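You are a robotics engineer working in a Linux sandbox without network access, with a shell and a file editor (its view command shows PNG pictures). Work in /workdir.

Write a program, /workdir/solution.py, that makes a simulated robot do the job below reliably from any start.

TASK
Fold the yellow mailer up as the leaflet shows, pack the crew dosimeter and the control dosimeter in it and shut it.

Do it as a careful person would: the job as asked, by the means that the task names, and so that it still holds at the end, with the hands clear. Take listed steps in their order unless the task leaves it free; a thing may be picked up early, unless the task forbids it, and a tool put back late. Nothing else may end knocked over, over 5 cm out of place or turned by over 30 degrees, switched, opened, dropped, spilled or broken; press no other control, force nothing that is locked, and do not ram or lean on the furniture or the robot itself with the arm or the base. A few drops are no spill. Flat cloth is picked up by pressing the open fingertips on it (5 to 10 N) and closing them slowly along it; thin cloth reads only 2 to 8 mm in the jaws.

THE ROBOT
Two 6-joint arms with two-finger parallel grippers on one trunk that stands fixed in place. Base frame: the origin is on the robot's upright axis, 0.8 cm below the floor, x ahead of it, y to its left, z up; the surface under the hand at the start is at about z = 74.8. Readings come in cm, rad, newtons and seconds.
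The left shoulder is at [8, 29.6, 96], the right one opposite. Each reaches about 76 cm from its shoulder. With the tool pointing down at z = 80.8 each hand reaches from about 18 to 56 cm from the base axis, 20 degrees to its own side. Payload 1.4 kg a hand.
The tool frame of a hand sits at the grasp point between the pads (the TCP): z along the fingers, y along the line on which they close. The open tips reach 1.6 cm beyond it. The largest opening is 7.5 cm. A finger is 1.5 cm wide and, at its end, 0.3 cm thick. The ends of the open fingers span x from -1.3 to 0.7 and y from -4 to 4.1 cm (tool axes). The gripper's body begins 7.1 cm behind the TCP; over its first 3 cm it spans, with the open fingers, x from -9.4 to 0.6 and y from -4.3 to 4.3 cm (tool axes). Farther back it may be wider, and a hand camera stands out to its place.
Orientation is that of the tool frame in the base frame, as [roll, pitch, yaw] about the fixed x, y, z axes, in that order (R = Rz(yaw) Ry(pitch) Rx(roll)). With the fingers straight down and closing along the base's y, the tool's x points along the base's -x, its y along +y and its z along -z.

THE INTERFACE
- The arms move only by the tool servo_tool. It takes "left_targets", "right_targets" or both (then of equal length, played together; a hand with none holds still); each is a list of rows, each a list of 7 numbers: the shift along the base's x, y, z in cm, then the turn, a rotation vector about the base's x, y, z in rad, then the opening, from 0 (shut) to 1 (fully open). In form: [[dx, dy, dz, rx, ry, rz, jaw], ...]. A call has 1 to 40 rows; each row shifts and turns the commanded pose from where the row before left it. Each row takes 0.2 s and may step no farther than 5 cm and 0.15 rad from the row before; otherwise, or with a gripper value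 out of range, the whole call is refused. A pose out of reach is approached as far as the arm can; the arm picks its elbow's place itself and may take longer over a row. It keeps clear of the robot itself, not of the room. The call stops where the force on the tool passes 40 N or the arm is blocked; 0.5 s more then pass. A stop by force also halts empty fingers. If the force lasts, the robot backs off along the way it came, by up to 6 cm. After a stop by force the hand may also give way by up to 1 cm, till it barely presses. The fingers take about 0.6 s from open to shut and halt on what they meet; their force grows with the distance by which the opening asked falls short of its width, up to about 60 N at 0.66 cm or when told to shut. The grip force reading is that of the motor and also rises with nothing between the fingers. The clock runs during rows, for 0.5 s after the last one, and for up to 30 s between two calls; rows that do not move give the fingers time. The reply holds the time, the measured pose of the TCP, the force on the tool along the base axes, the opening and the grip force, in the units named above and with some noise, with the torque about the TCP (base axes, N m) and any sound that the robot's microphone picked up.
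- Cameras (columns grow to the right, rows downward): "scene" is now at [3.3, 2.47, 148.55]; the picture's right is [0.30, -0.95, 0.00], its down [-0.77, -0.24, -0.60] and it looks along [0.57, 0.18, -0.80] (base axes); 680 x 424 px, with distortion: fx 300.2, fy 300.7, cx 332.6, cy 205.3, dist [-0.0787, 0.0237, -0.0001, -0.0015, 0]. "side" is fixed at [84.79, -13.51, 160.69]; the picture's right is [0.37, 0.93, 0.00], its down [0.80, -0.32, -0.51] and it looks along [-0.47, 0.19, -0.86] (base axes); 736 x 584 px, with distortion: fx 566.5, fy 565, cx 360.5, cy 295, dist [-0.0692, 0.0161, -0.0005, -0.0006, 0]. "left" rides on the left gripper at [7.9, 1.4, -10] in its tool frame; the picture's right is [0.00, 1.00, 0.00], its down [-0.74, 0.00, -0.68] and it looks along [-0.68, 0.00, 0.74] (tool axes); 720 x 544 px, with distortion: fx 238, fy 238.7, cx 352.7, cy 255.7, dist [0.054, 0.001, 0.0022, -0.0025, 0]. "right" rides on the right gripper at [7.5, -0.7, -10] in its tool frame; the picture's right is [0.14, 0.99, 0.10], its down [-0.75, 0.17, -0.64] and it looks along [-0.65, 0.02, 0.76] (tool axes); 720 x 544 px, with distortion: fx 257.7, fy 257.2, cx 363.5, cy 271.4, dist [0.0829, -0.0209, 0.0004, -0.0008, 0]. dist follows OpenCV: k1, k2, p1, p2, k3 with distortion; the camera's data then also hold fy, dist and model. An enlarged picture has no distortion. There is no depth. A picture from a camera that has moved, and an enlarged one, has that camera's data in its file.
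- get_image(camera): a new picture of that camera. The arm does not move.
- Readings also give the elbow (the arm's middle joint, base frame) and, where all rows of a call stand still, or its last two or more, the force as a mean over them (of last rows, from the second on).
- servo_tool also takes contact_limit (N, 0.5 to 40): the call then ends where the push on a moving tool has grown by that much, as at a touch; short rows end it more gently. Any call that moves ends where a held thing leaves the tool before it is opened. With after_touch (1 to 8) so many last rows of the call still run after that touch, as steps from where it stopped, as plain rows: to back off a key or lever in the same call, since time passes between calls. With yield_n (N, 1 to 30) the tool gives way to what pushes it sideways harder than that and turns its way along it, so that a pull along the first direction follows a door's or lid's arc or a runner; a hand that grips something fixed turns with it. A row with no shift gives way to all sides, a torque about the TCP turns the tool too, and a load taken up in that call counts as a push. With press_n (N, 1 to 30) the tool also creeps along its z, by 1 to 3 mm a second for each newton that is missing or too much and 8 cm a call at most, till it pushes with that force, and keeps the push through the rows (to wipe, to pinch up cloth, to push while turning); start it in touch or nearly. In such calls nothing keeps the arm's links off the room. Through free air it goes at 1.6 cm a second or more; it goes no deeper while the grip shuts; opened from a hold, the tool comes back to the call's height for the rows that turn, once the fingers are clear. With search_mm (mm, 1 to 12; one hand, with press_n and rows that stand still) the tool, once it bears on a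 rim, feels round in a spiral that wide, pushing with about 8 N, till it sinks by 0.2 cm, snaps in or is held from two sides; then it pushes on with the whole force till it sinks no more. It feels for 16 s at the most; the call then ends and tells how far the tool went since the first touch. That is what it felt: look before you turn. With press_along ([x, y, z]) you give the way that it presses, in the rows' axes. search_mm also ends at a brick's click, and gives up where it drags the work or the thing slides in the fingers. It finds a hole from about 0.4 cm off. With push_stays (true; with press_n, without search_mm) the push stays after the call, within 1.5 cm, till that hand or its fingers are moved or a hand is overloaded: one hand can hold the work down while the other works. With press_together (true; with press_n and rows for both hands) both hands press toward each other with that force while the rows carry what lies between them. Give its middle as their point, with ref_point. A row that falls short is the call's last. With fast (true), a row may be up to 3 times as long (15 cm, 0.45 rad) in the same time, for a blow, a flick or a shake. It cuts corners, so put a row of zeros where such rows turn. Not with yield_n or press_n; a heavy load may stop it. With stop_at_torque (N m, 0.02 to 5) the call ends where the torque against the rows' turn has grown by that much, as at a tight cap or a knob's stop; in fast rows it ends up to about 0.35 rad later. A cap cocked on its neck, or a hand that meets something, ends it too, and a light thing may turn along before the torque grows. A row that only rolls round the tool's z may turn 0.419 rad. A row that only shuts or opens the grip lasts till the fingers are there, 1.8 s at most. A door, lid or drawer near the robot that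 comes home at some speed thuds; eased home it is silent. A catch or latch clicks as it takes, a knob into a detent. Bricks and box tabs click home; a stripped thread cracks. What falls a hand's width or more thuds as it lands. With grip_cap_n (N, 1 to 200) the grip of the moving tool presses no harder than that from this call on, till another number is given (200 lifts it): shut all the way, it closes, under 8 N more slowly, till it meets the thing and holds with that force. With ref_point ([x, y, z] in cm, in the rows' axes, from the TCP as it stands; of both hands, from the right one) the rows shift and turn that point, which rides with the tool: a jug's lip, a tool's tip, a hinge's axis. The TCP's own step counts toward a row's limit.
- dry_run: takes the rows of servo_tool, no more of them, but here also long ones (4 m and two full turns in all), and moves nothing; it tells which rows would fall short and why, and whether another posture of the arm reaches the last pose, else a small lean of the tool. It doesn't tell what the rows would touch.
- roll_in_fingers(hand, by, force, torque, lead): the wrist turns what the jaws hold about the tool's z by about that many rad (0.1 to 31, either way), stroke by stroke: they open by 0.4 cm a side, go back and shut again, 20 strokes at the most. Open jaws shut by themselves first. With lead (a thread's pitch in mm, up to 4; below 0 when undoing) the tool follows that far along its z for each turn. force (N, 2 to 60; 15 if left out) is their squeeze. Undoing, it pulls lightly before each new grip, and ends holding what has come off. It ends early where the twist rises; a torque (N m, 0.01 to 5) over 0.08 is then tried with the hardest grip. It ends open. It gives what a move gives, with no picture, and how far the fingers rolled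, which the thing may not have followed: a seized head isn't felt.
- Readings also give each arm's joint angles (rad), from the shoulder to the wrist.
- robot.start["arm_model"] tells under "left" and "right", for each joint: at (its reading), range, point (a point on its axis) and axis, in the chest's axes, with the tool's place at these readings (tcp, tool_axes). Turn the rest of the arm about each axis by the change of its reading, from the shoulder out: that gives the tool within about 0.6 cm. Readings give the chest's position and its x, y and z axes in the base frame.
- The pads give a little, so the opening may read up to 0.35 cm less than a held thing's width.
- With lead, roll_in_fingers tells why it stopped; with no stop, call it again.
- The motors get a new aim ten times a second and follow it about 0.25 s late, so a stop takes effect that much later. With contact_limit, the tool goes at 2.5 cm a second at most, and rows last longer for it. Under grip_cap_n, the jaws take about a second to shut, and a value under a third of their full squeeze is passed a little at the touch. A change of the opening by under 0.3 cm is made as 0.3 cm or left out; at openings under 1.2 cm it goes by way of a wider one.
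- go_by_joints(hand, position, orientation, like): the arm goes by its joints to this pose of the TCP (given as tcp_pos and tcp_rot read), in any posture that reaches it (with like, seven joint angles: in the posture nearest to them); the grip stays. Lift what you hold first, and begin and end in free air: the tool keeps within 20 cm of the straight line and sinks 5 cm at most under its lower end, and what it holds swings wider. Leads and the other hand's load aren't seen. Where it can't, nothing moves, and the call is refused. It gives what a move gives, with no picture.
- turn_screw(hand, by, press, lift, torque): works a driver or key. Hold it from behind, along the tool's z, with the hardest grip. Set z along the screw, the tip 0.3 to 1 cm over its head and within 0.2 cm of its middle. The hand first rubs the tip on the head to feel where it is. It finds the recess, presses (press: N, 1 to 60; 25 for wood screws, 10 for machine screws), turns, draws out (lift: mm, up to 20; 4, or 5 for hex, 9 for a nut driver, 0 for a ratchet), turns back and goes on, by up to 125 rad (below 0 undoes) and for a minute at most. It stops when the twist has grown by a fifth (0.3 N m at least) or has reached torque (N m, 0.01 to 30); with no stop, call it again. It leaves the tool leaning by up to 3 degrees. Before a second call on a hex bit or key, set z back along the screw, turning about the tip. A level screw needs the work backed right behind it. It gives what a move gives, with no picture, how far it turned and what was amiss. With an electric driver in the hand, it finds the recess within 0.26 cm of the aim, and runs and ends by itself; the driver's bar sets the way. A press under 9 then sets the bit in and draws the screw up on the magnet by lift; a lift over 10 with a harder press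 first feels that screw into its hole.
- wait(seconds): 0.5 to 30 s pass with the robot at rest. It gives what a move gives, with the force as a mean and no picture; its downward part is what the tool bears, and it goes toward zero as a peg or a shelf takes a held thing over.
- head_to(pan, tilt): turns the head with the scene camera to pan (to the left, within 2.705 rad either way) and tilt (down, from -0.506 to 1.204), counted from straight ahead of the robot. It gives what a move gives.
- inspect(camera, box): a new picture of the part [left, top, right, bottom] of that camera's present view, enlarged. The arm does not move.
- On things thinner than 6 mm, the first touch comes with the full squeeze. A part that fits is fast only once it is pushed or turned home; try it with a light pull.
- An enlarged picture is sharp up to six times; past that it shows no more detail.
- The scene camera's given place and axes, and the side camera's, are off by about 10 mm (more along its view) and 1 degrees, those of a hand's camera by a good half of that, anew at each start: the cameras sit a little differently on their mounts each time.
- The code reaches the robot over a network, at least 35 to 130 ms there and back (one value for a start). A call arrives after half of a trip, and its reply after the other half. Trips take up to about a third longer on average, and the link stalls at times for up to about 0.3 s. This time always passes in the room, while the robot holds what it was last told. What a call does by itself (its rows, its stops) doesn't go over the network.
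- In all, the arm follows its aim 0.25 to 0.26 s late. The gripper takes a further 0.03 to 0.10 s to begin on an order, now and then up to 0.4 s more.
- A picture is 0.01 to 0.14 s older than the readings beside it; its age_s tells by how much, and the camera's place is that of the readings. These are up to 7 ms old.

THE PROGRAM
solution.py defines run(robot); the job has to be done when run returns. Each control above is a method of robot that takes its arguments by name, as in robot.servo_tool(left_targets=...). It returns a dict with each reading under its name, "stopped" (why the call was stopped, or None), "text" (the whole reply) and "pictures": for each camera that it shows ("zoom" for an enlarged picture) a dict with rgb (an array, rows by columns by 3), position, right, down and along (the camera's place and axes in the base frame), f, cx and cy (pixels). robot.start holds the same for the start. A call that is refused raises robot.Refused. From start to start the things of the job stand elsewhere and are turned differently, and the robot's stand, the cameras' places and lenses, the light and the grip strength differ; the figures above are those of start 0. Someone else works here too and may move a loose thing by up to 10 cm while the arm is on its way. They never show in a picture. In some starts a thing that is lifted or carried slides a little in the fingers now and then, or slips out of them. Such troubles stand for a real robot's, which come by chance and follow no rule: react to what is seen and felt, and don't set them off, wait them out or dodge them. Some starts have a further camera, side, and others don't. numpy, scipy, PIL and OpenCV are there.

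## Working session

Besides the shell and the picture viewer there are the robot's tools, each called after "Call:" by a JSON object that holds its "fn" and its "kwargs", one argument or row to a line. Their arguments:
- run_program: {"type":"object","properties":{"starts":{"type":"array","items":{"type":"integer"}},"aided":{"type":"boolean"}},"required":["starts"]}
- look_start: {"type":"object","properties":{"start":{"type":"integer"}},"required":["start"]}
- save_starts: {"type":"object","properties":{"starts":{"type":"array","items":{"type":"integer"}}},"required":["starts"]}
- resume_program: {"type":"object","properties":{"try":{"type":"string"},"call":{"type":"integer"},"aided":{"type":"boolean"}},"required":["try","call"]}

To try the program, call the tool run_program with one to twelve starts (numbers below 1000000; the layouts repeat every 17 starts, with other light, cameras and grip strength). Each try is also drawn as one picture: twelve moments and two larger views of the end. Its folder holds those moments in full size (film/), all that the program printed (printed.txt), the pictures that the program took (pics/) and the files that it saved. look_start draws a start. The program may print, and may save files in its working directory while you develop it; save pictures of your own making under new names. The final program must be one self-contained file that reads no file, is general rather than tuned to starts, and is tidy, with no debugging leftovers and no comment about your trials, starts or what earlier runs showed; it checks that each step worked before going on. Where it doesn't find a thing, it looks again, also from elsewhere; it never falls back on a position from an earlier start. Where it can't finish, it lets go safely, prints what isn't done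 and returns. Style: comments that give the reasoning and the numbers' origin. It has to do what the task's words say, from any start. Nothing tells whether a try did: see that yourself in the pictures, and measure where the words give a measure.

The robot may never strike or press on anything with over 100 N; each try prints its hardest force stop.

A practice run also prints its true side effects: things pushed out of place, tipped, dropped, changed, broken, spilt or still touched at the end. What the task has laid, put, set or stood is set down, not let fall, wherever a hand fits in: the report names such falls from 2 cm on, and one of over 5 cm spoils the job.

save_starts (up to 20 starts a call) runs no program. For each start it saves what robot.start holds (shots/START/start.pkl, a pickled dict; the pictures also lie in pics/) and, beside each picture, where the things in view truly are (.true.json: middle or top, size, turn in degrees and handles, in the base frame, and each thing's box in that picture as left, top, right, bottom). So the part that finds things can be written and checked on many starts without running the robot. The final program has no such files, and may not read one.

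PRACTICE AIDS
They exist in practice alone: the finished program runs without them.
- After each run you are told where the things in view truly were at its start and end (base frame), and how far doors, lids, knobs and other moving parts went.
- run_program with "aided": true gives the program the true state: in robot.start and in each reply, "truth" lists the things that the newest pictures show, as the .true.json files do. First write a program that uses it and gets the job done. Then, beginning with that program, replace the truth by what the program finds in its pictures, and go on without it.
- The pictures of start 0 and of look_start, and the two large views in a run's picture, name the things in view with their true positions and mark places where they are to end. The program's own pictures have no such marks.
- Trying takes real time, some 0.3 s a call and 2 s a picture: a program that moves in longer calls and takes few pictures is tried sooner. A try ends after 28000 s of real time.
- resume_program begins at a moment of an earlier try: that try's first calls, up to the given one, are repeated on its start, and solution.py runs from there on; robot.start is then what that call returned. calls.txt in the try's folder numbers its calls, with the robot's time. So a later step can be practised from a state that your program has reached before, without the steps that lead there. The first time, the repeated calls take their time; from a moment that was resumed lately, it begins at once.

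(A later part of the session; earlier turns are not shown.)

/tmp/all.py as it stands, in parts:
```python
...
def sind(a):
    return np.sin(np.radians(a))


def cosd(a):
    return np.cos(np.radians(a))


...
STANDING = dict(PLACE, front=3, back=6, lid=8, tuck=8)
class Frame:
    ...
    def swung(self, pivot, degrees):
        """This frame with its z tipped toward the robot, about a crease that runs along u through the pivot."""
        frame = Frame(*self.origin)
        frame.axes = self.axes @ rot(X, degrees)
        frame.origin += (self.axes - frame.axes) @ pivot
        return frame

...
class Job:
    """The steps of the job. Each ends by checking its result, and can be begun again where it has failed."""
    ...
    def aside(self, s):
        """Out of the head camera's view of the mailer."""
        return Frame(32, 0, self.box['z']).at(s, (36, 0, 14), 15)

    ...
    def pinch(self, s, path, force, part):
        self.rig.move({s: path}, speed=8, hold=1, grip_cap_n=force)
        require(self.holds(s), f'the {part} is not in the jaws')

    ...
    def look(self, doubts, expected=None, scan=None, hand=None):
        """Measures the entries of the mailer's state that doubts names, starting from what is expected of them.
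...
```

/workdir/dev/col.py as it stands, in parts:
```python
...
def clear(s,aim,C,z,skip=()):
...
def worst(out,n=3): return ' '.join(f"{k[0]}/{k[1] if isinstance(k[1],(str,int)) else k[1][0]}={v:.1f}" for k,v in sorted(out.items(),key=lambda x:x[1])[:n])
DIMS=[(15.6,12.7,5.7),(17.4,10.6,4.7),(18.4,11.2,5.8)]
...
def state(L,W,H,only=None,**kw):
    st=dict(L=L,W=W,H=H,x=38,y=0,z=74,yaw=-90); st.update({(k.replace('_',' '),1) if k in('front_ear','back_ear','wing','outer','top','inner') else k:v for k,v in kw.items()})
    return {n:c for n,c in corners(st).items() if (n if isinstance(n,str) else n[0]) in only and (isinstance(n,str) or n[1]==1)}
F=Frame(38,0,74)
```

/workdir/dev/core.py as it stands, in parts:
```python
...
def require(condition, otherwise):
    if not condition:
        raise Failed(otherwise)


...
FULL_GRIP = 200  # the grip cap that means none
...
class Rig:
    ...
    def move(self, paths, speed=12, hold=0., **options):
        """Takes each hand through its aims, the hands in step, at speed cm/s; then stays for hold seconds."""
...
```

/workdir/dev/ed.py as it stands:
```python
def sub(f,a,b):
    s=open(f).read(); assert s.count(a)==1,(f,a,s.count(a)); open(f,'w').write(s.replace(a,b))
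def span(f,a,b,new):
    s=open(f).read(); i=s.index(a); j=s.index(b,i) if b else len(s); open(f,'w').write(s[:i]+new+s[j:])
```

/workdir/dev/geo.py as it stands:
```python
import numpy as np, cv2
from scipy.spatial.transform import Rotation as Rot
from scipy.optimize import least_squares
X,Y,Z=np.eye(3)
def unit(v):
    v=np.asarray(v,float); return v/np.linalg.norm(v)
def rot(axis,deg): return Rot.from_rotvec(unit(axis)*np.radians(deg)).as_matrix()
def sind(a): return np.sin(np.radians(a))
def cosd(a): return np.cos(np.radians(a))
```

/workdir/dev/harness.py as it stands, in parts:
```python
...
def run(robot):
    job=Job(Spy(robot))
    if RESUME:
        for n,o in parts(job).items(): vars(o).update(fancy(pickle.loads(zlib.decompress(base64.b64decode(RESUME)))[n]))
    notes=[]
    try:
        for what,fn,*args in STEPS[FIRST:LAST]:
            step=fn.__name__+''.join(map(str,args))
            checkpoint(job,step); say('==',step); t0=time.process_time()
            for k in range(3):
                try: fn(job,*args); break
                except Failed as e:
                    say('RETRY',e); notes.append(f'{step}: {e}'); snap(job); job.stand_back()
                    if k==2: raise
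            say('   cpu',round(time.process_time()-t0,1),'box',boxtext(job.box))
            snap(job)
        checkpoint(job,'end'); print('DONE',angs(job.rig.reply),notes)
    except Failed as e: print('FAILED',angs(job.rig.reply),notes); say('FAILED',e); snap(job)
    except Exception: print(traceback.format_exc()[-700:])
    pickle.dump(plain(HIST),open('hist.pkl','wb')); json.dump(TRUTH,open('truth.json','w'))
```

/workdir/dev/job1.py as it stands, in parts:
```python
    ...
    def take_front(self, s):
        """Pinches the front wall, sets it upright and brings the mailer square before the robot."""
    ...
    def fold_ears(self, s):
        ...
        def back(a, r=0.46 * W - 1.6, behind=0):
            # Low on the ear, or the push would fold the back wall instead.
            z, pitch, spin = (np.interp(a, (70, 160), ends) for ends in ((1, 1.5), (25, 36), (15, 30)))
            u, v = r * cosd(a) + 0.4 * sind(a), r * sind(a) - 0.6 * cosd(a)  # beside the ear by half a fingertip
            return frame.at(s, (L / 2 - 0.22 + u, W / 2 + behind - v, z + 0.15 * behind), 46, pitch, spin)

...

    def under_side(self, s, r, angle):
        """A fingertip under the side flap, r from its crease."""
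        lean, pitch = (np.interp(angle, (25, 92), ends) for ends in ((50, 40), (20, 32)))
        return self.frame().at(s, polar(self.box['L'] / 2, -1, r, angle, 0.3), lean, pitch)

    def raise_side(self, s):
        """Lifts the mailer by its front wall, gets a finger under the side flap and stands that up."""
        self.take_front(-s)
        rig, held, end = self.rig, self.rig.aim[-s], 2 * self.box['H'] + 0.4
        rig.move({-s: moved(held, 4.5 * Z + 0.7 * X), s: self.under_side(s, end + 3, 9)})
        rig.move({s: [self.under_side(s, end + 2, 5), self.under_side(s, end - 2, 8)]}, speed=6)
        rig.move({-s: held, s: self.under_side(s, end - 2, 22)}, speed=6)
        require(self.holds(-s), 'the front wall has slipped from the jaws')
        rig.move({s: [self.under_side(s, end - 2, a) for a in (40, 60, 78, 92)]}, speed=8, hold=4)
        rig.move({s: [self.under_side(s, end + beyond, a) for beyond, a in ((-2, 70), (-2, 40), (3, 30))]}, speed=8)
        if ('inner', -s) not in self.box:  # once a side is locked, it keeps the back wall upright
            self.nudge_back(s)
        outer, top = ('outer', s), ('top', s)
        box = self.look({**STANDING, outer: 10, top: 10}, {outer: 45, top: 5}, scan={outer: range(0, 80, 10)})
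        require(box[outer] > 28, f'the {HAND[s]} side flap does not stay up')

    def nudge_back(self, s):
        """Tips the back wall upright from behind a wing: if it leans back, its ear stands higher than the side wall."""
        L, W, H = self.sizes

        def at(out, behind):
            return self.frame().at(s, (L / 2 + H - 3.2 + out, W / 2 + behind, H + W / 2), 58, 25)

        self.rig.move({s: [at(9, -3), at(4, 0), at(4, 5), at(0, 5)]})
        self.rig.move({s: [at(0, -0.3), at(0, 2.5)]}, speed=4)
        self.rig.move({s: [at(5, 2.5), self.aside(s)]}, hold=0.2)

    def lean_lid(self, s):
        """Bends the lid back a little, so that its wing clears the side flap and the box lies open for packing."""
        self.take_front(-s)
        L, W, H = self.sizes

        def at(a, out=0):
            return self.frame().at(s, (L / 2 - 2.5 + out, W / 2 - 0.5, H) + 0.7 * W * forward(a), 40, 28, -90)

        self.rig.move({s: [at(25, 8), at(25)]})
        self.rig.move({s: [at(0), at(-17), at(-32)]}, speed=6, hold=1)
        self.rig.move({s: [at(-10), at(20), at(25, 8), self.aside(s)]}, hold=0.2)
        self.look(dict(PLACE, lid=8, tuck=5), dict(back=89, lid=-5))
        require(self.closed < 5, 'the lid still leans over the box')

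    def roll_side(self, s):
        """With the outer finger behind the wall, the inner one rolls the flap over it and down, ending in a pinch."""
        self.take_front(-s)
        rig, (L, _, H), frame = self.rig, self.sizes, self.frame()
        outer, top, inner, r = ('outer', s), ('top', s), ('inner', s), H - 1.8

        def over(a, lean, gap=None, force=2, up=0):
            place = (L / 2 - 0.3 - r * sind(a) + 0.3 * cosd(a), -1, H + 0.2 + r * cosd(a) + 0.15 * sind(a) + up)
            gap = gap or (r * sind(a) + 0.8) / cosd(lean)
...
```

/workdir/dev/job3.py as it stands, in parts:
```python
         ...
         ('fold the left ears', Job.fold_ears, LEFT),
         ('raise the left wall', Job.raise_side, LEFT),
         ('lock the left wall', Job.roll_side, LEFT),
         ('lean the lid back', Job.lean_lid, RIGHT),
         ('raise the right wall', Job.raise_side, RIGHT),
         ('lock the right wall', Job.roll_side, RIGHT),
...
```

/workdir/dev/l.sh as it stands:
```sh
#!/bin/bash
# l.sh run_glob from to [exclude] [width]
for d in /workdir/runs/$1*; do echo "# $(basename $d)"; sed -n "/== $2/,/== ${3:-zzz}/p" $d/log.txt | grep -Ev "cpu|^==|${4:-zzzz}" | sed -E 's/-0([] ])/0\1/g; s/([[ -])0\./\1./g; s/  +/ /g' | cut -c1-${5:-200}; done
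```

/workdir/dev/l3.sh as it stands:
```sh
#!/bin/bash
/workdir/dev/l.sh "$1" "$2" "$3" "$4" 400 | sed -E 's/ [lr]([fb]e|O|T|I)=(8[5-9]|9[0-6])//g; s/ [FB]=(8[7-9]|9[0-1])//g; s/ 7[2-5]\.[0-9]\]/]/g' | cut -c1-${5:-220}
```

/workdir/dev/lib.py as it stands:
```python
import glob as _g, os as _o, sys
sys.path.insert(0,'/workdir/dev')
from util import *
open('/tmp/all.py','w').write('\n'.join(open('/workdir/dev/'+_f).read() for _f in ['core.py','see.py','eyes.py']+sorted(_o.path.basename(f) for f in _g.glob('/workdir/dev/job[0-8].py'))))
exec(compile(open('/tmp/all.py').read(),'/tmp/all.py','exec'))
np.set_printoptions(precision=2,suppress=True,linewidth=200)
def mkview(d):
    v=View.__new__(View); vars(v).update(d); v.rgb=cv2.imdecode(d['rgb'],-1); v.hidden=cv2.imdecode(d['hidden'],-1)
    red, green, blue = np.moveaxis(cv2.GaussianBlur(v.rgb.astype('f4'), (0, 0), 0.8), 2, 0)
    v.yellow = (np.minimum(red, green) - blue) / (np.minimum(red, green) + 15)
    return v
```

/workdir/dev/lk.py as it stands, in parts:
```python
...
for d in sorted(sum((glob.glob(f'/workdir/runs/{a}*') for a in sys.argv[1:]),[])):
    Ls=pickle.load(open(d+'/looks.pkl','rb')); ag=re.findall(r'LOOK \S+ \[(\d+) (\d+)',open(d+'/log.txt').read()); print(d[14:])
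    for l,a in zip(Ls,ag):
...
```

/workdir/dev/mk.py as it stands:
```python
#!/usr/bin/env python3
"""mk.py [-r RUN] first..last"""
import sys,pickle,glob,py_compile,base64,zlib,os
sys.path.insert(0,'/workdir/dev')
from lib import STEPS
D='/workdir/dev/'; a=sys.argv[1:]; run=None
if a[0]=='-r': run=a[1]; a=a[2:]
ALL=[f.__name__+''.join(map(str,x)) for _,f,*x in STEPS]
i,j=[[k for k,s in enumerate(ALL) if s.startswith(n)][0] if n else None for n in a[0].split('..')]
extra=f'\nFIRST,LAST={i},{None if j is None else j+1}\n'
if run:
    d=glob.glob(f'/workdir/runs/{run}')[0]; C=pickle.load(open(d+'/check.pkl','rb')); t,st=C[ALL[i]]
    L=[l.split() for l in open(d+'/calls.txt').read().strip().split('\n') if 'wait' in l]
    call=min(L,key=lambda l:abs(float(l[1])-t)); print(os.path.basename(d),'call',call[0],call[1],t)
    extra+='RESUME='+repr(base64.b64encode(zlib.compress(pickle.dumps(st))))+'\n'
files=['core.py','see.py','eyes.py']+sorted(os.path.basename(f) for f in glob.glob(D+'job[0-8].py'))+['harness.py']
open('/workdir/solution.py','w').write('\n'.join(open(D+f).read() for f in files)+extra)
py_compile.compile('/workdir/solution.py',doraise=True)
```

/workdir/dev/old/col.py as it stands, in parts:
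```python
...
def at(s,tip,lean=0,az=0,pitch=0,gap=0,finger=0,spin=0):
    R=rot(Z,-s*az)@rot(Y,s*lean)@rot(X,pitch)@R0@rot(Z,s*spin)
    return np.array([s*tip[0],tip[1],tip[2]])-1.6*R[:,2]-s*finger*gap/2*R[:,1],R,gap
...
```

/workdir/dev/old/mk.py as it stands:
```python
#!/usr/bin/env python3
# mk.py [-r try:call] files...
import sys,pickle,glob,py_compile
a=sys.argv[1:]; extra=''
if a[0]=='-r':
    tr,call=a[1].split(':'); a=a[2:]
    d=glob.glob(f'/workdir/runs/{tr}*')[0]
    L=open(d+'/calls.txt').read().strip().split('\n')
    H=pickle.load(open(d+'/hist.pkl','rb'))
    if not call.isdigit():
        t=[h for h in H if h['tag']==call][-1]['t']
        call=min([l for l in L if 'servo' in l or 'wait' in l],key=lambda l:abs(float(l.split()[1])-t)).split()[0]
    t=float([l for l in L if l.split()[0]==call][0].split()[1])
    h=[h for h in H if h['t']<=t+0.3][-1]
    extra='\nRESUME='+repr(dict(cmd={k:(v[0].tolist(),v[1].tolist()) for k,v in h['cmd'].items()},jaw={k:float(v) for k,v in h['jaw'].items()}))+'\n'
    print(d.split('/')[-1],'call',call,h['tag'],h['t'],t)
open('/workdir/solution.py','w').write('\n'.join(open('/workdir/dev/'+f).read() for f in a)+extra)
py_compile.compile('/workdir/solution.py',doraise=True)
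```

```bash
cd /workdir/dev && cat > ev.py <<'E'
#!/usr/bin/env python3
"""ev.py runs from to keys : a table of true angles after each move"""
import sys,glob,re
runs,a,b,keys=sys.argv[1].split(','),sys.argv[2],sys.argv[3],sys.argv[4].split(',')
for d in sorted(sum((glob.glob(f'/workdir/runs/{r}*') for r in runs),[])):
    t=open(d+'/log.txt').read()
    if '== '+a not in t: continue
    t=t[t.index('== '+a):]; t=t[:t.index('== '+b)] if '== '+b in t else t
    out=[];last=None
    for l in t.split('\n'):
        if l.startswith('=='): out.append('|')
        if l.startswith('RETRY'): out.append('RETRY')
        if '::' not in l: continue
        v=[(re.findall(rf' {k}=(-?\d+)',l.split('::')[1]) or ['0'])[0] for k in keys]
        if last is None or max(abs(int(x)-int(y)) for x,y in zip(v,last))>1:
            tag=l.split()[1]; out.append(tag[0]+tag.split(':')[1]+'='+'/'.join(v)); last=v
    print(d[14:17],d.split('start')[1],*out[:40])
E
python3 ev.py 067,068 turn_round lean_lid B,lid
```

```text
067 34 | t14=86/8 t16=0/0 | t8=85/8 f15=84/0 f16=81/8 f18=0/0 f19=80/0 f21=80/8 | w4=0/0 t8=80/8 f15=80/0 f16=82/0 f18=0/0 f19=82/0 f21=82/8 | r6=81/0 r8=0/0 r10=81/0 n4=81/8 n5=0/8 n6=88/8 | r12=0/0 r15=87/0 r33=87/8
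067 37 | t14=86/8 t16=0/0 | t8=85/8 p1=83/8 f15=83/0 f16=81/8 f18=0/0 f19=81/0 f21=81/8 | w4=0/0 t8=81/8 f15=80/0 f18=0/0 f19=81/0 f21=81/8 | r6=81/0 r9=0/0 r10=81/0 n4=81/8 n5=0/8 n6=88/8 | r12=0/0 r14=0/8 r15=87/0 r33=87/8
067 39 | t14=85/8 t16=0/0 | t8=84/8 p1=82/8 f15=82/0 f16=79/8 f18=0/0 f19=79/0 f21=79/8 | w4=0/0 t8=79/8 f15=79/0 f18=0/0 f19=78/0 f21=78/8 | r6=78/0 r9=0/0 r10=78/0 n4=78/8 n5=0/0 n6=87/8 | r12=0/0 r13=0/8 r15=86/0 r33=87/8
067 42 | t14=88/9 t16=0/0 | t8=87/9 p1=85/9 f15=85/0 f16=81/9 f18=0/0 f19=81/0 f21=81/9 | w4=0/0 t8=81/9 f15=81/0 f16=63/0 f18=0/0 f19=64/0 f21=64/9 | r6=65/0 r9=0/0 r10=65/0 n4=0/9 n6=87/9 | r12=0/0 r13=0/9 r14=86/0 r33=87/9
068 35 | t13=86/9 t15=0/0 | t7=86/9 p1=83/9 f15=83/0 f16=80/9 f18=0/0 f19=80/0 f21=80/9 | w4=0/9 t7=80/9 f15=80/0 f16=80/9 f18=0/0 f19=80/0 f21=80/9 | r4=80/0 r8=0/9 r9=80/0 n7=0/9 n8=89/9 | r15=0/0 r20=73/0 r27=75/0 r30=77/0 r33=79/0 RETRY w4=81/0 w4=82/7 RETRY w4=82/0 w4=82/7 t7=83/0 RETRY w4=85/7
068 36 | t13=85/8 t15=0/8 | t7=84/8 p1=82/8 f15=82/0 f16=79/8 f18=0/0 f19=79/0 f21=79/8 | w4=0/0 t7=79/8 f15=78/0 f16=80/8 f18=0/0 f19=80/0 f21=80/8 | r4=80/0 r8=0/0 r9=79/0 n7=0/8 n9=88/8 | r15=0/0 r16=0/8 r20=88/0
068 40 | t13=86/7 t15=0/7 | t7=85/7 p1=82/7 f15=82/0 f16=63/0 f18=0/0 f19=63/0 f21=63/7 | w4=0/0 t7=65/7 p1=68/6 f15=68/0 f16=60/0 f18=0/0 f19=63/0 f21=63/6 | r4=63/0 r8=0/0 r9=64/0 n7=0/6 n9=87/7 | r15=0/0 r20=84/0 r21=86/0 r38=87/7
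068 41 | t13=85/8 t15=0/0 | t7=84/8 p1=82/8 f15=82/0 f16=79/8 f18=0/0 f19=79/0 f21=79/8 | w4=0/0 t7=79/8 f15=78/0 f16=81/0 f18=0/0 f19=81/0 f21=81/8 | r4=80/0 r6=0/0 r9=80/0 n7=80/8 n8=0/8 n9=86/8 | r15=0/0 r20=86/0 r21=89/0 r38=88/8
068 43 | t13=85/7 t15=0/0 | t7=84/7 p1=82/7 f15=82/0 f16=80/7 f18=0/0 f19=80/0 f21=80/7 | w4=0/0 t7=80/7 f15=79/0 f16=79/6 f18=0/0 f19=79/0 f21=79/6 | r4=79/0 r8=0/0 r9=79/0 n7=0/6 n9=87/6 | r15=0/0 r16=0/6 r20=87/0 r38=87/6
068 44 | t13=86/8 t15=0/0 | t7=85/8 p1=83/8 f15=83/0 f16=81/8 f18=0/0 f19=81/0 f21=81/8 | w4=0/0 t7=80/8 f15=80/0 f16=82/8 f18=0/0 f19=82/0 f21=82/8 | r4=81/0 r8=0/0 r9=80/0 n7=80/8 n8=0/8 n9=88/8 | r15=0/0 r16=0/8 r20=88/0 r38=88/8
068 45 | t13=84/5 t15=0/0 | t7=83/5 p1=81/5 f15=81/0 f16=61/5 f18=0/0 f19=64/0 f21=64/5 | w4=0/0 t7=66/5 p1=69/5 f15=69/0 f16=80/0 f18=0/0 f19=80/0 f21=80/5 | r4=80/0 r8=0/0 r9=80/0 n7=80/5 n8=0/5 n9=87/5 | r15=0/0 r20=87/0 r38=87/5
068 55 | t13=86/8 t15=0/8 | t7=85/8 p1=82/8 f15=82/0 f16=81/8 f18=0/0 f19=79/0 f21=79/8 | w4=0/0 t7=79/8 f15=78/0 f16=58/8 f18=0/0 f19=62/0 f21=62/8 | r4=62/0 r8=0/0 r9=63/0 n7=0/6 n9=62/0 | r16=0/0 r20=64/0 r27=69/6 r30=71/6 r33=76/6 RETRY w4=71/0 w4=0/0 t7=73/0 RETRY w4=0/0 t7=74/0 r16=0/0 r20=75/0
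```

```bash
cd /workdir/dev && for d in /workdir/runs/06[78]*; do echo -n "$(basename $d | sed 's/_start/ /') "; grep "fold_ears:16" $d/log.txt | sed -E 's/^[0-9]+ fold_ears:16//; s/:: \[[^]]*\] [^ ]*//; s/ (F|lid|tuck|[lr]fe)=-?[0-9]+//g' | tr '\n' ';'; echo; done
```

```text
067 34  r e[-0.2 -0.0 0.0] F[-1 0 2]  B=81 rbe=158; l e[-0.3 0.4 0.0] F[-2 0 2]  B=82 lbe=153 rbe=95;
067 37  r e[-0.3 -0.2 -0.0] F[-0 -1 1]  B=81 rbe=149; l e[-0.2 -0.0 0.1] F[-0 1 0]  B=81 lbe=152 rbe=88;
067 39  r e[-0.2 -0.1 -0.2] F[-0 0 0]  B=79 rbe=147; l e[-0.3 0.3 0.2] F[-1 0 2]  B=78 lbe=141 rbe=88;
067 42  r e[-0.3 -0.1 -0.1] F[-1 -0 1]  B=81 rbe=154; l e[-0.4 0.1 -0.3] F[-1 1 0]  B=63 lbe=144 rbe=92;
068 35  r e[-0.2 -0.1 -0.0] F[0 0 1]  B=80 rbe=154; l e[-0.2 0.0 0.2] F[-1 -0 0]  B=80 lbe=153 rbe=92;
068 36  r e[-0.1 0.1 0.3] F[0 -1 0]  B=79 rbe=158; l e[-0.2 0.1 0.1] F[-1 1 2]  B=80 lbe=154 rbe=94;
068 40  r e[-0.5 -0.1 -0.5] F[-1 -1 0]  B=63 rbe=133; l e[-0.3 -0.0 -0.5] F[-1 0 -0]  B=60 lbe=140 rbe=79;
068 41  r e[-0.1 -0.3 0.3] F[-0 -1 0]  B=79 rbe=149; l e[-0.2 -0.0 -0.1] F[-0 1 0]  B=81 lbe=156 rbe=88;
068 43  r e[-0.4 -0.2 0.0] F[-1 -0 2]  B=80 rbe=150; l e[-0.4 0.3 0.1] F[-1 1 2]  B=79 lbe=149 rbe=89;
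068 44  r e[-0.2 0.1 -0.2] F[-1 0 1]  B=81 rbe=158; l e[-0.5 -0.0 0.1] F[-0 0 -2]  B=82 lbe=151 rbe=94;
068 45  r e[-0.2 -0.1 -0.7] F[-3 -0 0]  B=61 rbe=139; l e[-0.1 -0.0 -0.3] F[-0 1 1]  B=80 lbe=153 rbe=82;
068 55  r e[-0.3 -0.0 -0.2] F[-1 0 1]  B=81 rbe=155; l e[-0.8 0.0 -0.2] F[-1 1 1]  B=58 lbe=133 rbe=92;
```

```bash
cd /workdir/dev && cat > /tmp/c.py <<'E'
import sys; sys.path.insert(0,'/workdir/dev')
from col import *
for zs in ((1,1,1.5),(1.2,2.3,1.7)):
  print(zs)
  for a in (4,44,64,84,104,124,144,164):
    o={}
    for L,W,H in DIMS:
      for B in (79,88):
        r=.46*W-1.6
        z=np.interp(a,(20,80,160),zs); pitch,spin=(np.interp(a,(70,160),e) for e in((25,36),(15,30)))
        u, v = r * cosd(a) + 0.4 * sind(a), r * sind(a) - 0.6 * cosd(a)
        aim=F.at(1,(L/2-.22+u,W/2-v,z),46,pitch,spin)
        C=state(L,W,H,only=('front','back','lid','wing','back ear','front ear'),front=89,back=B,lid=8,back_ear=a)
        for k,x in clear(1,aim,C,74,skip=[('tip',('back ear',1))]).items(): o[k]=min(o.get(k,99),x)
    print(a,worst(o,4))
E
python3 /tmp/c.py
```

```text
(1, 1, 1.5)
4 finger/back ear=0.7 finger/table=1.7 body/table=2.8 body/wing=2.8
44 finger/back ear=0.0 finger/table=1.7 body/table=2.8 tip/back=3.1
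64 finger/back ear=0.3 finger/table=1.7 body/table=2.8 body/wing=2.8
84 finger/back ear=0.9 finger/table=1.7 body/wing=2.4 body/table=2.7
104 finger/back ear=1.3 finger/table=1.8 body/wing=1.9 body/front ear=2.3
124 body/front ear=1.3 body/wing=1.5 finger/back ear=1.7 finger/table=1.9
144 body/front ear=0.8 body/wing=1.0 finger/back ear=1.3 finger/back=1.7
164 body/wing=0.3 finger/back ear=0.6 finger/back=0.8 body/front ear=0.9
(1.2, 2.3, 1.7)
4 finger/back ear=0.7 finger/table=1.9 body/wing=2.8 tip/back=2.9
44 finger/back ear=0.0 finger/table=2.4 tip/back=3.1 body/wing=3.1
64 finger/back ear=0.3 finger/table=2.7 body/wing=2.7 tip/back=2.9
84 finger/back ear=0.9 body/wing=2.3 tip/back=2.9 finger/table=3.0
104 finger/back ear=1.3 body/wing=1.8 body/front ear=2.4 finger/wing=2.7
124 body/front ear=1.3 body/wing=1.3 finger/back ear=1.7 finger/wing=2.2
144 body/front ear=0.8 body/wing=0.8 finger/back ear=1.3 finger/back=1.7
164 body/wing=0.2 finger/back ear=0.7 finger/back=0.8 tip/back=0.9
```

```bash
cd /workdir/dev && mkdir -p v068 && cp core.py see.py eyes.py job?.py v068/ && cat ed.py && python3 - <<'E'
from ed import *
sub('job1.py','''            # Low on the ear, or the push would fold the back wall instead.
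            z, pitch, spin = (np.interp(a, (70, 160), ends) for ends in ((1, 1.5), (25, 36), (15, 30)))
''','''            # Low on the ear, or the push would fold the back wall instead; but not so low as to slip under it.
            z, pitch, spin = (np.interp(a, (20, 75, 160), marks) for marks in ((1.2, 2.3, 1.8), (25, 25, 36), (15, 15, 30)))
''')
sub('job1.py','''        rig.move({s: [self.under_side(s, end + beyond, a) for beyond, a in ((-2, 70), (-2, 40), (3, 30))]}, speed=8)
        if ('inner', -s) not in self.box:  # once a side is locked, it keeps the back wall upright
            self.nudge_back(s)
''','''        easing = [self.under_side(s, end + beyond, a) for beyond, a in ((-2, 70), (-2, 40), (3, 30))]
        rig.move({s: easing + [self.aside(s)]}, speed=8, hold=0.2)
''')
t=open('job1.py').read()
a,b=t.index('    def nudge_back'),t.index('    def roll_side')
t=t[:a]+t[b:]
t=t.replace('''    def under_side(''','''    def lean_lid(self, s):
        """Pinches a wing and bends the lid back on the back wall, so that the wings clear the side flaps.

        The wall is left upright: if it leans back, its ears stand higher than the side walls that are to roll over them.
        """
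        self.take_front(-s)
        rig, (L, W, H), box = self.rig, self.sizes, self.box

        def at(back, lid, out=0, gap=0):
            frame = self.frame().swung((0, W / 2, 0), back - 90).swung((0, W / 2, H), lid)
            return frame.at(s, (L / 2 + out, W / 2, H + 0.4 * W + 0.3 * out), 58, 0, -90, gap)

        rig.move({s: [at(box['back'], box['lid'], out, 5) for out in (H + 3, 0)]})
        self.pinch(s, at(box['back'], box['lid']), FULL_GRIP, 'wing')
        rig.move({s: [at(98, 0), at(104, -30)]}, speed=4, hold=1.6)  # the wall stops at 92, and the arms give the rest
        rig.move({s: at(97, -10)}, speed=4, hold=0.4)
        free = rig.aim[s]._replace(gap=5)
        rig.move({s: [free, at(95, -10, H + 3, 5), self.aside(s)]}, hold=0.2)
        box = self.look(STANDING, dict(back=88, lid=-6))
        require(box['back'] > 82 and self.closed < 3, 'the lid does not lean back from an upright wall')

    def under_side(''')
open('job1.py','w').write(t)
sub('job3.py','''         ('lean the lid back', Job.lean_lid, RIGHT),
''','')
sub('job3.py','''         ('raise the left wall',''','''         ('lean the lid back', Job.lean_lid, LEFT),
         ('raise the left wall',''')
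E
python3 mock.py; for r in 55 40 45 35; do python3 mk.py -r 068_start$r fold_ears1..roll_side-1; done
```

```text
def sub(f,a,b):
    s=open(f).read(); assert s.count(a)==1,(f,a,s.count(a)); open(f,'w').write(s.replace(a,b))
def span(f,a,b,new):
    s=open(f).read(); i=s.index(a); j=s.index(b,i) if b else len(s); open(f,'w').write(s[:i]+new+s[j:])
fold_walls:18 0.1 (((18.4, 11.8, 5.8), 75, 35, 37), -1, array([0.71, 1.17, 0.92, 1.44, 1.99, 0.79]))
shut_lid:16 0.07 (((18.4, 11.8, 5.8), 75, 41, 44), 1, array([ 0.16,  0.85,  0.74,  1.47,  0.73, -1.33]))
068_start55 call 113 190.8 190.8
068_start40 call 139 253.4 253.4
068_start45 call 128 224.0 224.0
068_start35 call 128 222.6 222.6
```

```bash
cd /workdir/dev && python3 - <<'E'
from ed import *
span('mk.py','if run:\n','files=','''if run:
    R={}
    for r in run.split(','):
        d=glob.glob(f'/workdir/runs/{r}')[0]; C=pickle.load(open(d+'/check.pkl','rb')); t,st=C.get(ALL[i]) or C[a[1]]
        L=[l.split() for l in open(d+'/calls.txt').read().strip().split('\\n') if 'wait' in l]
        call=min(L,key=lambda l:abs(float(l[1])-t)); print(os.path.basename(d),'call',call[0],call[1],t)
        R[t]=base64.b64encode(zlib.compress(pickle.dumps(st)))
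    extra+='RESUME='+repr(R)+'\\n'
''')
sub('harness.py','base64.b64decode(RESUME)','base64.b64decode(RESUME[min(RESUME,key=lambda t:abs(t-job.robot.t))])')
E
python3 mk.py -r 068_start55,068_start40,068_start35 fold_ears1..roll_side-1
```

```text
068_start55 call 113 190.8 190.8
068_start40 call 139 253.4 253.4
068_start35 call 128 222.6 222.6
```

Call:
{"fn": "resume_program", "kwargs": {
  "try": "068_start55",
  "call": 113,
  "aided": true
}}

```text
start 55: the program ran to its end; ended at 422 s after 85 calls; force stops 0; side effects: none; picture: runs/069_start55/film.png
truly, at the start (base frame, cm): yellow mailer middle [34.5, 8.2, 73.1], turned 167.0 degrees; crew dosimeter middle [39.2, 33.5, 74.0], turned 178.0 degrees; yellow mailer inside top [34.4, 7.7, 73.2], turned 167.0 degrees; control dosimeter middle [24.7, -35.6, 74.0], turned 143.0 degrees; yellow mailer lid middle [30.3, -9.6, 73.1], turned to 0.0 degrees (shut 90.0, open 0.0); yellow mailer left lid wing middle [39.1, -12.0, 73.1], turned to 0.0 degrees (shut 90.0, open 0.0); yellow mailer tuck flap middle [28.3, -18.1, 73.1], turned to -0.0 degrees (shut 90.0, open 0.0); yellow mailer back wall middle [32.4, -0.8, 73.1], turned to -0.0 degrees (shut 90.0, open 0.0); yellow mailer right lid wing middle [21.3, -7.8, 73.1], turned to 0.0 degrees (shut 90.0, open 0.0); yellow mailer left back ear middle [42.5, -3.0, 73.1], turned to 0.0 degrees (shut 90.0, open 0.0); yellow mailer right front ear middle [26.5, 19.3, 73.1], turned to -0.0 degrees (shut 90.0, open 0.0); yellow mailer front wall middle [36.6, 17.1, 73.1], turned to 0.0 degrees (shut 90.0, open 0.0); yellow mailer right outer wall middle [24.1, 10.6, 73.1], turned to -0.0 degrees (shut 90.0, open 0.0); yellow mailer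 right wall top middle [21.1, 11.3, 73.1], turned to -0.0 degrees (shut 90.0, open 0.0); yellow mailer right back ear middle [22.3, 1.8, 73.1], turned to 0.0 degrees (shut 90.0, open 0.0); yellow mailer right inner wall middle [18.2, 12.0, 73.1], turned to -0.0 degrees (shut 90.0, open 0.0)
truly, at the end (base frame, cm): yellow mailer middle [41.9, 1.6, 73.1], turned -88.0 degrees; crew dosimeter middle [40.0, 40.8, 74.0], turned -170.0 degrees; yellow mailer inside top [42.3, 1.6, 73.2], turned -88.0 degrees; control dosimeter middle [24.7, -35.6, 74.0], turned 143.0 degrees; yellow mailer right inner wall middle [42.6, -15.1, 73.2], turned to -0.0 degrees (shut 90.0, open 0.0); yellow mailer left wall top middle [41.3, 14.4, 76.3], turned to 26.1 degrees (shut 90.0, open 0.0); yellow mailer right wall top middle [42.5, -12.1, 73.2], turned to 0.1 degrees (shut 90.0, open 0.0); yellow mailer left inner wall middle [41.4, 12.6, 78.5], turned to 77.1 degrees (shut 90.0, open 0.0); yellow mailer right front ear middle [36.0, -6.6, 77.0], turned to 81.7 degrees (shut 90.0, open 0.0); yellow mailer left outer wall middle [41.4, 11.8, 74.6], turned to 30.6 degrees (shut 90.0, open 0.0); yellow mailer left front ear middle [35.4, 8.9, 77.0], turned to 89.9 degrees (shut 90.0, open 0.0); yellow mailer right outer wall middle [42.4, -9.1, 73.2], turned to 0.5 degrees (shut 90.0, open 0.0); yellow mailer right lid wing middle [50.8, -7.1, 85.1], turned to 0.0 degrees (shut 90.0, open 0.0); yellow mailer left lid wing middle [50.0, 11.1, 85.1], turned to -0.3 degrees (shut 90.0, open 0.0); yellow mailer right back ear middle [46.3, -5.7, 76.3], turned to 92.0 degrees (shut 90.0, open 0.0); yellow mailer left back ear middle [45.6, 9.3, 76.3], turned to 90.0 degrees (shut 90.0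, open 0.0)
truly, parts that move: yellow mailer lid turns from 90 (shut) to 0 (open) degrees: 0 at the start, -9.7 to 24.9 on the way, -0.7 at the end; yellow mailer left lid wing turns from 90 (shut) to 0 (open) degrees: 0 at the start, -0.5 to 0 on the way, -0.3 at the end; yellow mailer tuck flap turns from 90 (shut) to 0 (open) degrees: -0 at the start, -17.6 to 17.5 on the way, 4.9 at the end; yellow mailer back wall turns from 90 (shut) to 0 (open) degrees: -0 at the start, -0 to 145.3 on the way, 81.1 at the end; yellow mailer right lid wing turns from 90 (shut) to 0 (open) degrees: 0 at the start, 0 to 0 on the way, 0 at the end; yellow mailer left back ear turns from 90 (shut) to 0 (open) degrees: 0 at the start, -9.9 to 151.1 on the way, 90 at the end; yellow mailer right front ear turns from 90 (shut) to 0 (open) degrees: -0 at the start, -0 to 160.2 on the way, 81.7 at the end; yellow mailer front wall turns from 90 (shut) to 0 (open) degrees: 0 at the start, 0 to 121 on the way, 46.1 at the end
FAILED [41.9 1.6 73.1] -88/0 lfe=90 lbe=90 lO=31 lT=26 lI=77 rfe=82 rbe=92 ['roll_side-1: a move fell short (out of reach)', 'roll_side-1: a move fell short (out of reach)', 'roll_side-1: the front wall is not in the jaws']
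```

Call:
{"fn": "resume_program", "kwargs": {
  "try": "068_start40",
  "call": 139,
  "aided": true
}}

```text
start 40: the program ran to its end; ended at 456 s after 80 calls; force stops 0; side effects: none; picture: runs/070_start40/film.png
truly, at the start (base frame, cm): yellow mailer middle [38.7, -3.1, 73.4], turned -80.0 degrees; crew dosimeter middle [51.8, 21.9, 74.2], turned 178.0 degrees; yellow mailer inside top [39.2, -3.1, 73.5], turned -80.0 degrees; control dosimeter middle [52.6, -33.0, 74.2], turned 44.0 degrees; yellow mailer left inner wall middle [35.8, 13.0, 73.4], turned to 0.0 degrees (shut 90.0, open 0.0); yellow mailer left wall top middle [36.3, 10.3, 73.4], turned to 0.0 degrees (shut 90.0, open 0.0); yellow mailer left outer wall middle [36.8, 7.6, 73.4], turned to 0.0 degrees (shut 90.0, open 0.0); yellow mailer left back ear middle [45.4, 9.1, 73.4], turned to 0.0 degrees (shut 90.0, open 0.0); yellow mailer left front ear middle [28.2, 6.0, 73.4], turned to -0.0 degrees (shut 90.0, open 0.0); yellow mailer left lid wing middle [54.8, 9.3, 73.4], turned to 0.0 degrees (shut 90.0, open 0.0); yellow mailer back wall middle [47.5, -1.6, 73.4], turned to -0.0 degrees (shut 90.0, open 0.0); yellow mailer front wall middle [30.0, -4.7, 73.4], turned to 0.0 degrees (shut 90.0, open 0.0); yellow mailer lid middle [56.2, 0.0, 73.4], turned to -0.0 degrees (shut 90.0, open 0.0); yellow mailer right outer wall middle [40.7, -13.8, 73.4], turned to 0.0 degrees (shut 90.0, open 0.0); yellow mailer right back ear middle [49.3, -12.3, 73.4], turned to 0.0 degrees (shut 90.0, open 0.0); yellow mailer tuck flap middle [64.5, 1.5, 73.4], turned to -0.0 degrees (shut 90.0, open 0.0)
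truly, at the end (base frame, cm): yellow mailer middle [28.2, 27.6, 79.6], turned -106.0 degrees; crew dosimeter middle [59.3, 25.1, 74.2], turned -177.0 degrees; yellow mailer inside top [28.4, 27.5, 79.2], turned -106.0 degrees; control dosimeter middle [57.1, -33.3, 74.2], turned 44.0 degrees; yellow mailer left front ear middle [32.4, 35.0, 85.4], turned to 84.6 degrees (shut 90.0, open 0.0); yellow mailer left inner wall middle [36.0, 35.0, 81.1], turned to 74.0 degrees (shut 90.0, open 0.0); yellow mailer left wall top middle [35.3, 37.4, 80.7], turned to 25.6 degrees (shut 90.0, open 0.0); yellow mailer left outer wall middle [32.8, 36.5, 80.1], turned to 52.5 degrees (shut 90.0, open 0.0); yellow mailer front wall middle [28.3, 27.5, 87.5], turned to 61.5 degrees (shut 90.0, open 0.0); yellow mailer left back ear middle [34.3, 34.4, 76.3], turned to 87.1 degrees (shut 90.0, open 0.0); yellow mailer back wall middle [32.2, 26.4, 73.5], turned to 75.4 degrees (shut 90.0, open 0.0); yellow mailer left lid wing middle [43.5, 32.9, 73.5], turned to -0.1 degrees (shut 90.0, open 0.0); yellow mailer right front ear middle [27.5, 18.5, 85.5], turned to 72.6 degrees (shut 90.0, open 0.0); yellow mailer lid middle [40.7, 24.0, 73.5], turned to -0.9 degrees (shut 90.0, open 0.0); yellow mailer right back ear middle [29.8, 18.6, 76.3], turned to 87.7 degrees (shut 90.0, open 0.0); yellow mailer right outer wall middle [25.1, 17.1, 79.6], turned to -0.7 degrees (shut 90.0, open 0.0)
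truly, parts that move: yellow mailer left inner wall turns from 90 (shut) to 0 (open) degrees: 0 at the start, -0.1 to 126.1 on the way, 74 at the end; yellow mailer left wall top turns from 90 (shut) to 0 (open) degrees: 0 at the start, -0.2 to 57.3 on the way, 25.6 at the end; yellow mailer left outer wall turns from 90 (shut) to 0 (open) degrees: 0 at the start, 0 to 90.6 on the way, 52.5 at the end; yellow mailer left back ear turns from 90 (shut) to 0 (open) degrees: 0 at the start, -1 to 156.1 on the way, 87.1 at the end; yellow mailer left front ear turns from 90 (shut) to 0 (open) degrees: -0 at the start, -0 to 160.5 on the way, 84.6 at the end; yellow mailer left lid wing turns from 90 (shut) to 0 (open) degrees: 0 at the start, -0.4 to 0.1 on the way, -0.1 at the end; yellow mailer back wall turns from 90 (shut) to 0 (open) degrees: -0 at the start, -0 to 145.1 on the way, 75.4 at the end; yellow mailer front wall turns from 90 (shut) to 0 (open) degrees: 0 at the start, 0 to 120.3 on the way, 61.5 at the end
FAILED [28.2 27.6 79.6] -106/75 F=62 B=75 lfe=85 lbe=87 lO=52 lT=26 lI=74 rfe=73 rbe=88 ['roll_side-1: a move fell short (out of reach)', 'roll_side-1: a move fell short (out of reach)', 'roll_side-1: the mailer does not look as it should']
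```

```bash
cd /workdir/dev && ls ../runs | tail -2; python3 ev.py 069,070 fold_ears1 zzz B,lid; for r in 069 070; do grep -h "fold_ears:16" ../runs/$r*/log.txt; ./l3.sh $r lean_lid raise_side; done
```

```text
069_start55
070_start40
069 55 | t7=85/8 p1=82/8 f15=82/0 f16=79/8 f18=0/0 f19=79/0 f21=79/8 | w4=0/0 t7=79/8 f15=78/0 f16=80/8 f18=0/0 f19=80/0 f21=80/8 | l14=88/-10 l15=90/-2 l17=85/0 | r4=77/0 r8=0/0 r10=77/0 | r16=0/0 r20=77/0 r26=79/0 RETRY w4=0/0 t7=78/0 r16=0/0 r20=85/0 r26=83/0 RETRY w4=0/0 t7=81/0 RETRY w4=0/0
070 40 | t7=85/7 p1=82/7 f15=82/0 f16=78/7 f18=0/0 f19=78/0 f21=78/7 | w4=0/0 t7=78/7 f15=78/0 f16=79/7 f18=0/0 f19=79/0 f21=79/7 | p1=82/3 l14=84/-9 l15=90/-3 l17=85/0 | r4=78/0 r8=0/0 r10=78/0 | r15=0/0 r20=78/0 r21=80/0 r27=82/0 RETRY RETRY RETRY w4=75/0
208 fold_ears:16 r e[-0.2 0.0 -0.3] F[-1 -1 0] :: [39.8 0.9 73.1] -89/0 F=88 B=79 lid=8 rbe=155
268 fold_ears:16 l e[-0.7 -0.2 -0.0] F[-0 -0 1] :: [40.8 1.0 73.1] -90/0 F=87 B=80 lid=8 lbe=151 rfe=88 rbe=92
# 069_start55
305 lean_lid:12 l e[-.3 -.4 .0] F[2 1 0] g5.0 :: [40.7 1.0] -90/0 B=80 lid=8 tuck=5
308 pinch:1 l e[-.4 -.4 -.1] F[-1 0 0] g0.1 :: [40.7 1.0] -90/0 B=79 lid=9 tuck=5
312 lean_lid:14 l e[.6 -.3 .1] F[0 0 0] g0.1 :: [40.7 1.0] -90/0 lid=-10 tuck=5
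313 lean_lid:15 l e[.1 -.3 -.1] F[1 0 2] g0.1 :: [40.7 1.1] -90/0 lid=-2 tuck=5
318 lean_lid:17 l e[-.0 -.5 -.4] F[1 0 0] :: [40.7 1.1] -90/0 B=85
 LOOK lean_lid:18 [248 265] [40.2 -.1] -91/0 B=86 tuck=5 TRUE [40.7 1.1] -90/0 B=85
272 fold_ears:16 r e[-0.2 -0.1 -0.1] F[-2 0 1] :: [40.3 -0.6 73.4] -91/0 F=89 B=78 lid=7 rbe=148
332 fold_ears:16 l e[0.0 -0.1 -0.3] F[-1 1 2] :: [41.3 -0.4 73.4] -92/0 F=87 B=79 lid=7 lbe=156 rfe=85 rbe=88
# 070_start40
370 lean_lid:12 l e[-.0 -.3 -.4] F[2 0 -1] g5.0 :: [41.3 -.5] -92/0 B=79 lid=7 tuck=3
373 pinch:1 l e[-.1 -.3 -.6] F[1 0 0] g0.12 :: [41.3 -.5] -92/0 B=82 lid=3 tuck=3
377 lean_lid:14 l e[1.0 -.3 -.0] F[0 0 -1] g0.12 :: [41.2 -.4] -91/1 B=84 lid=-9 tuck=3
378 lean_lid:15 l e[.4 -.2 -.5] F[2 0 0] g0.12 :: [41.1 -.4] -91/0 lid=-3
383 lean_lid:17 l e[.1 -.4 -.3] F[0 0 1] :: [41.2 -.4] -91/0 B=85
 LOOK lean_lid:18 [260 275] [40.1 .1] -90/0 B=86 lid=-2 tuck=3 TRUE [41.2 -.4] -91/0 B=85
```

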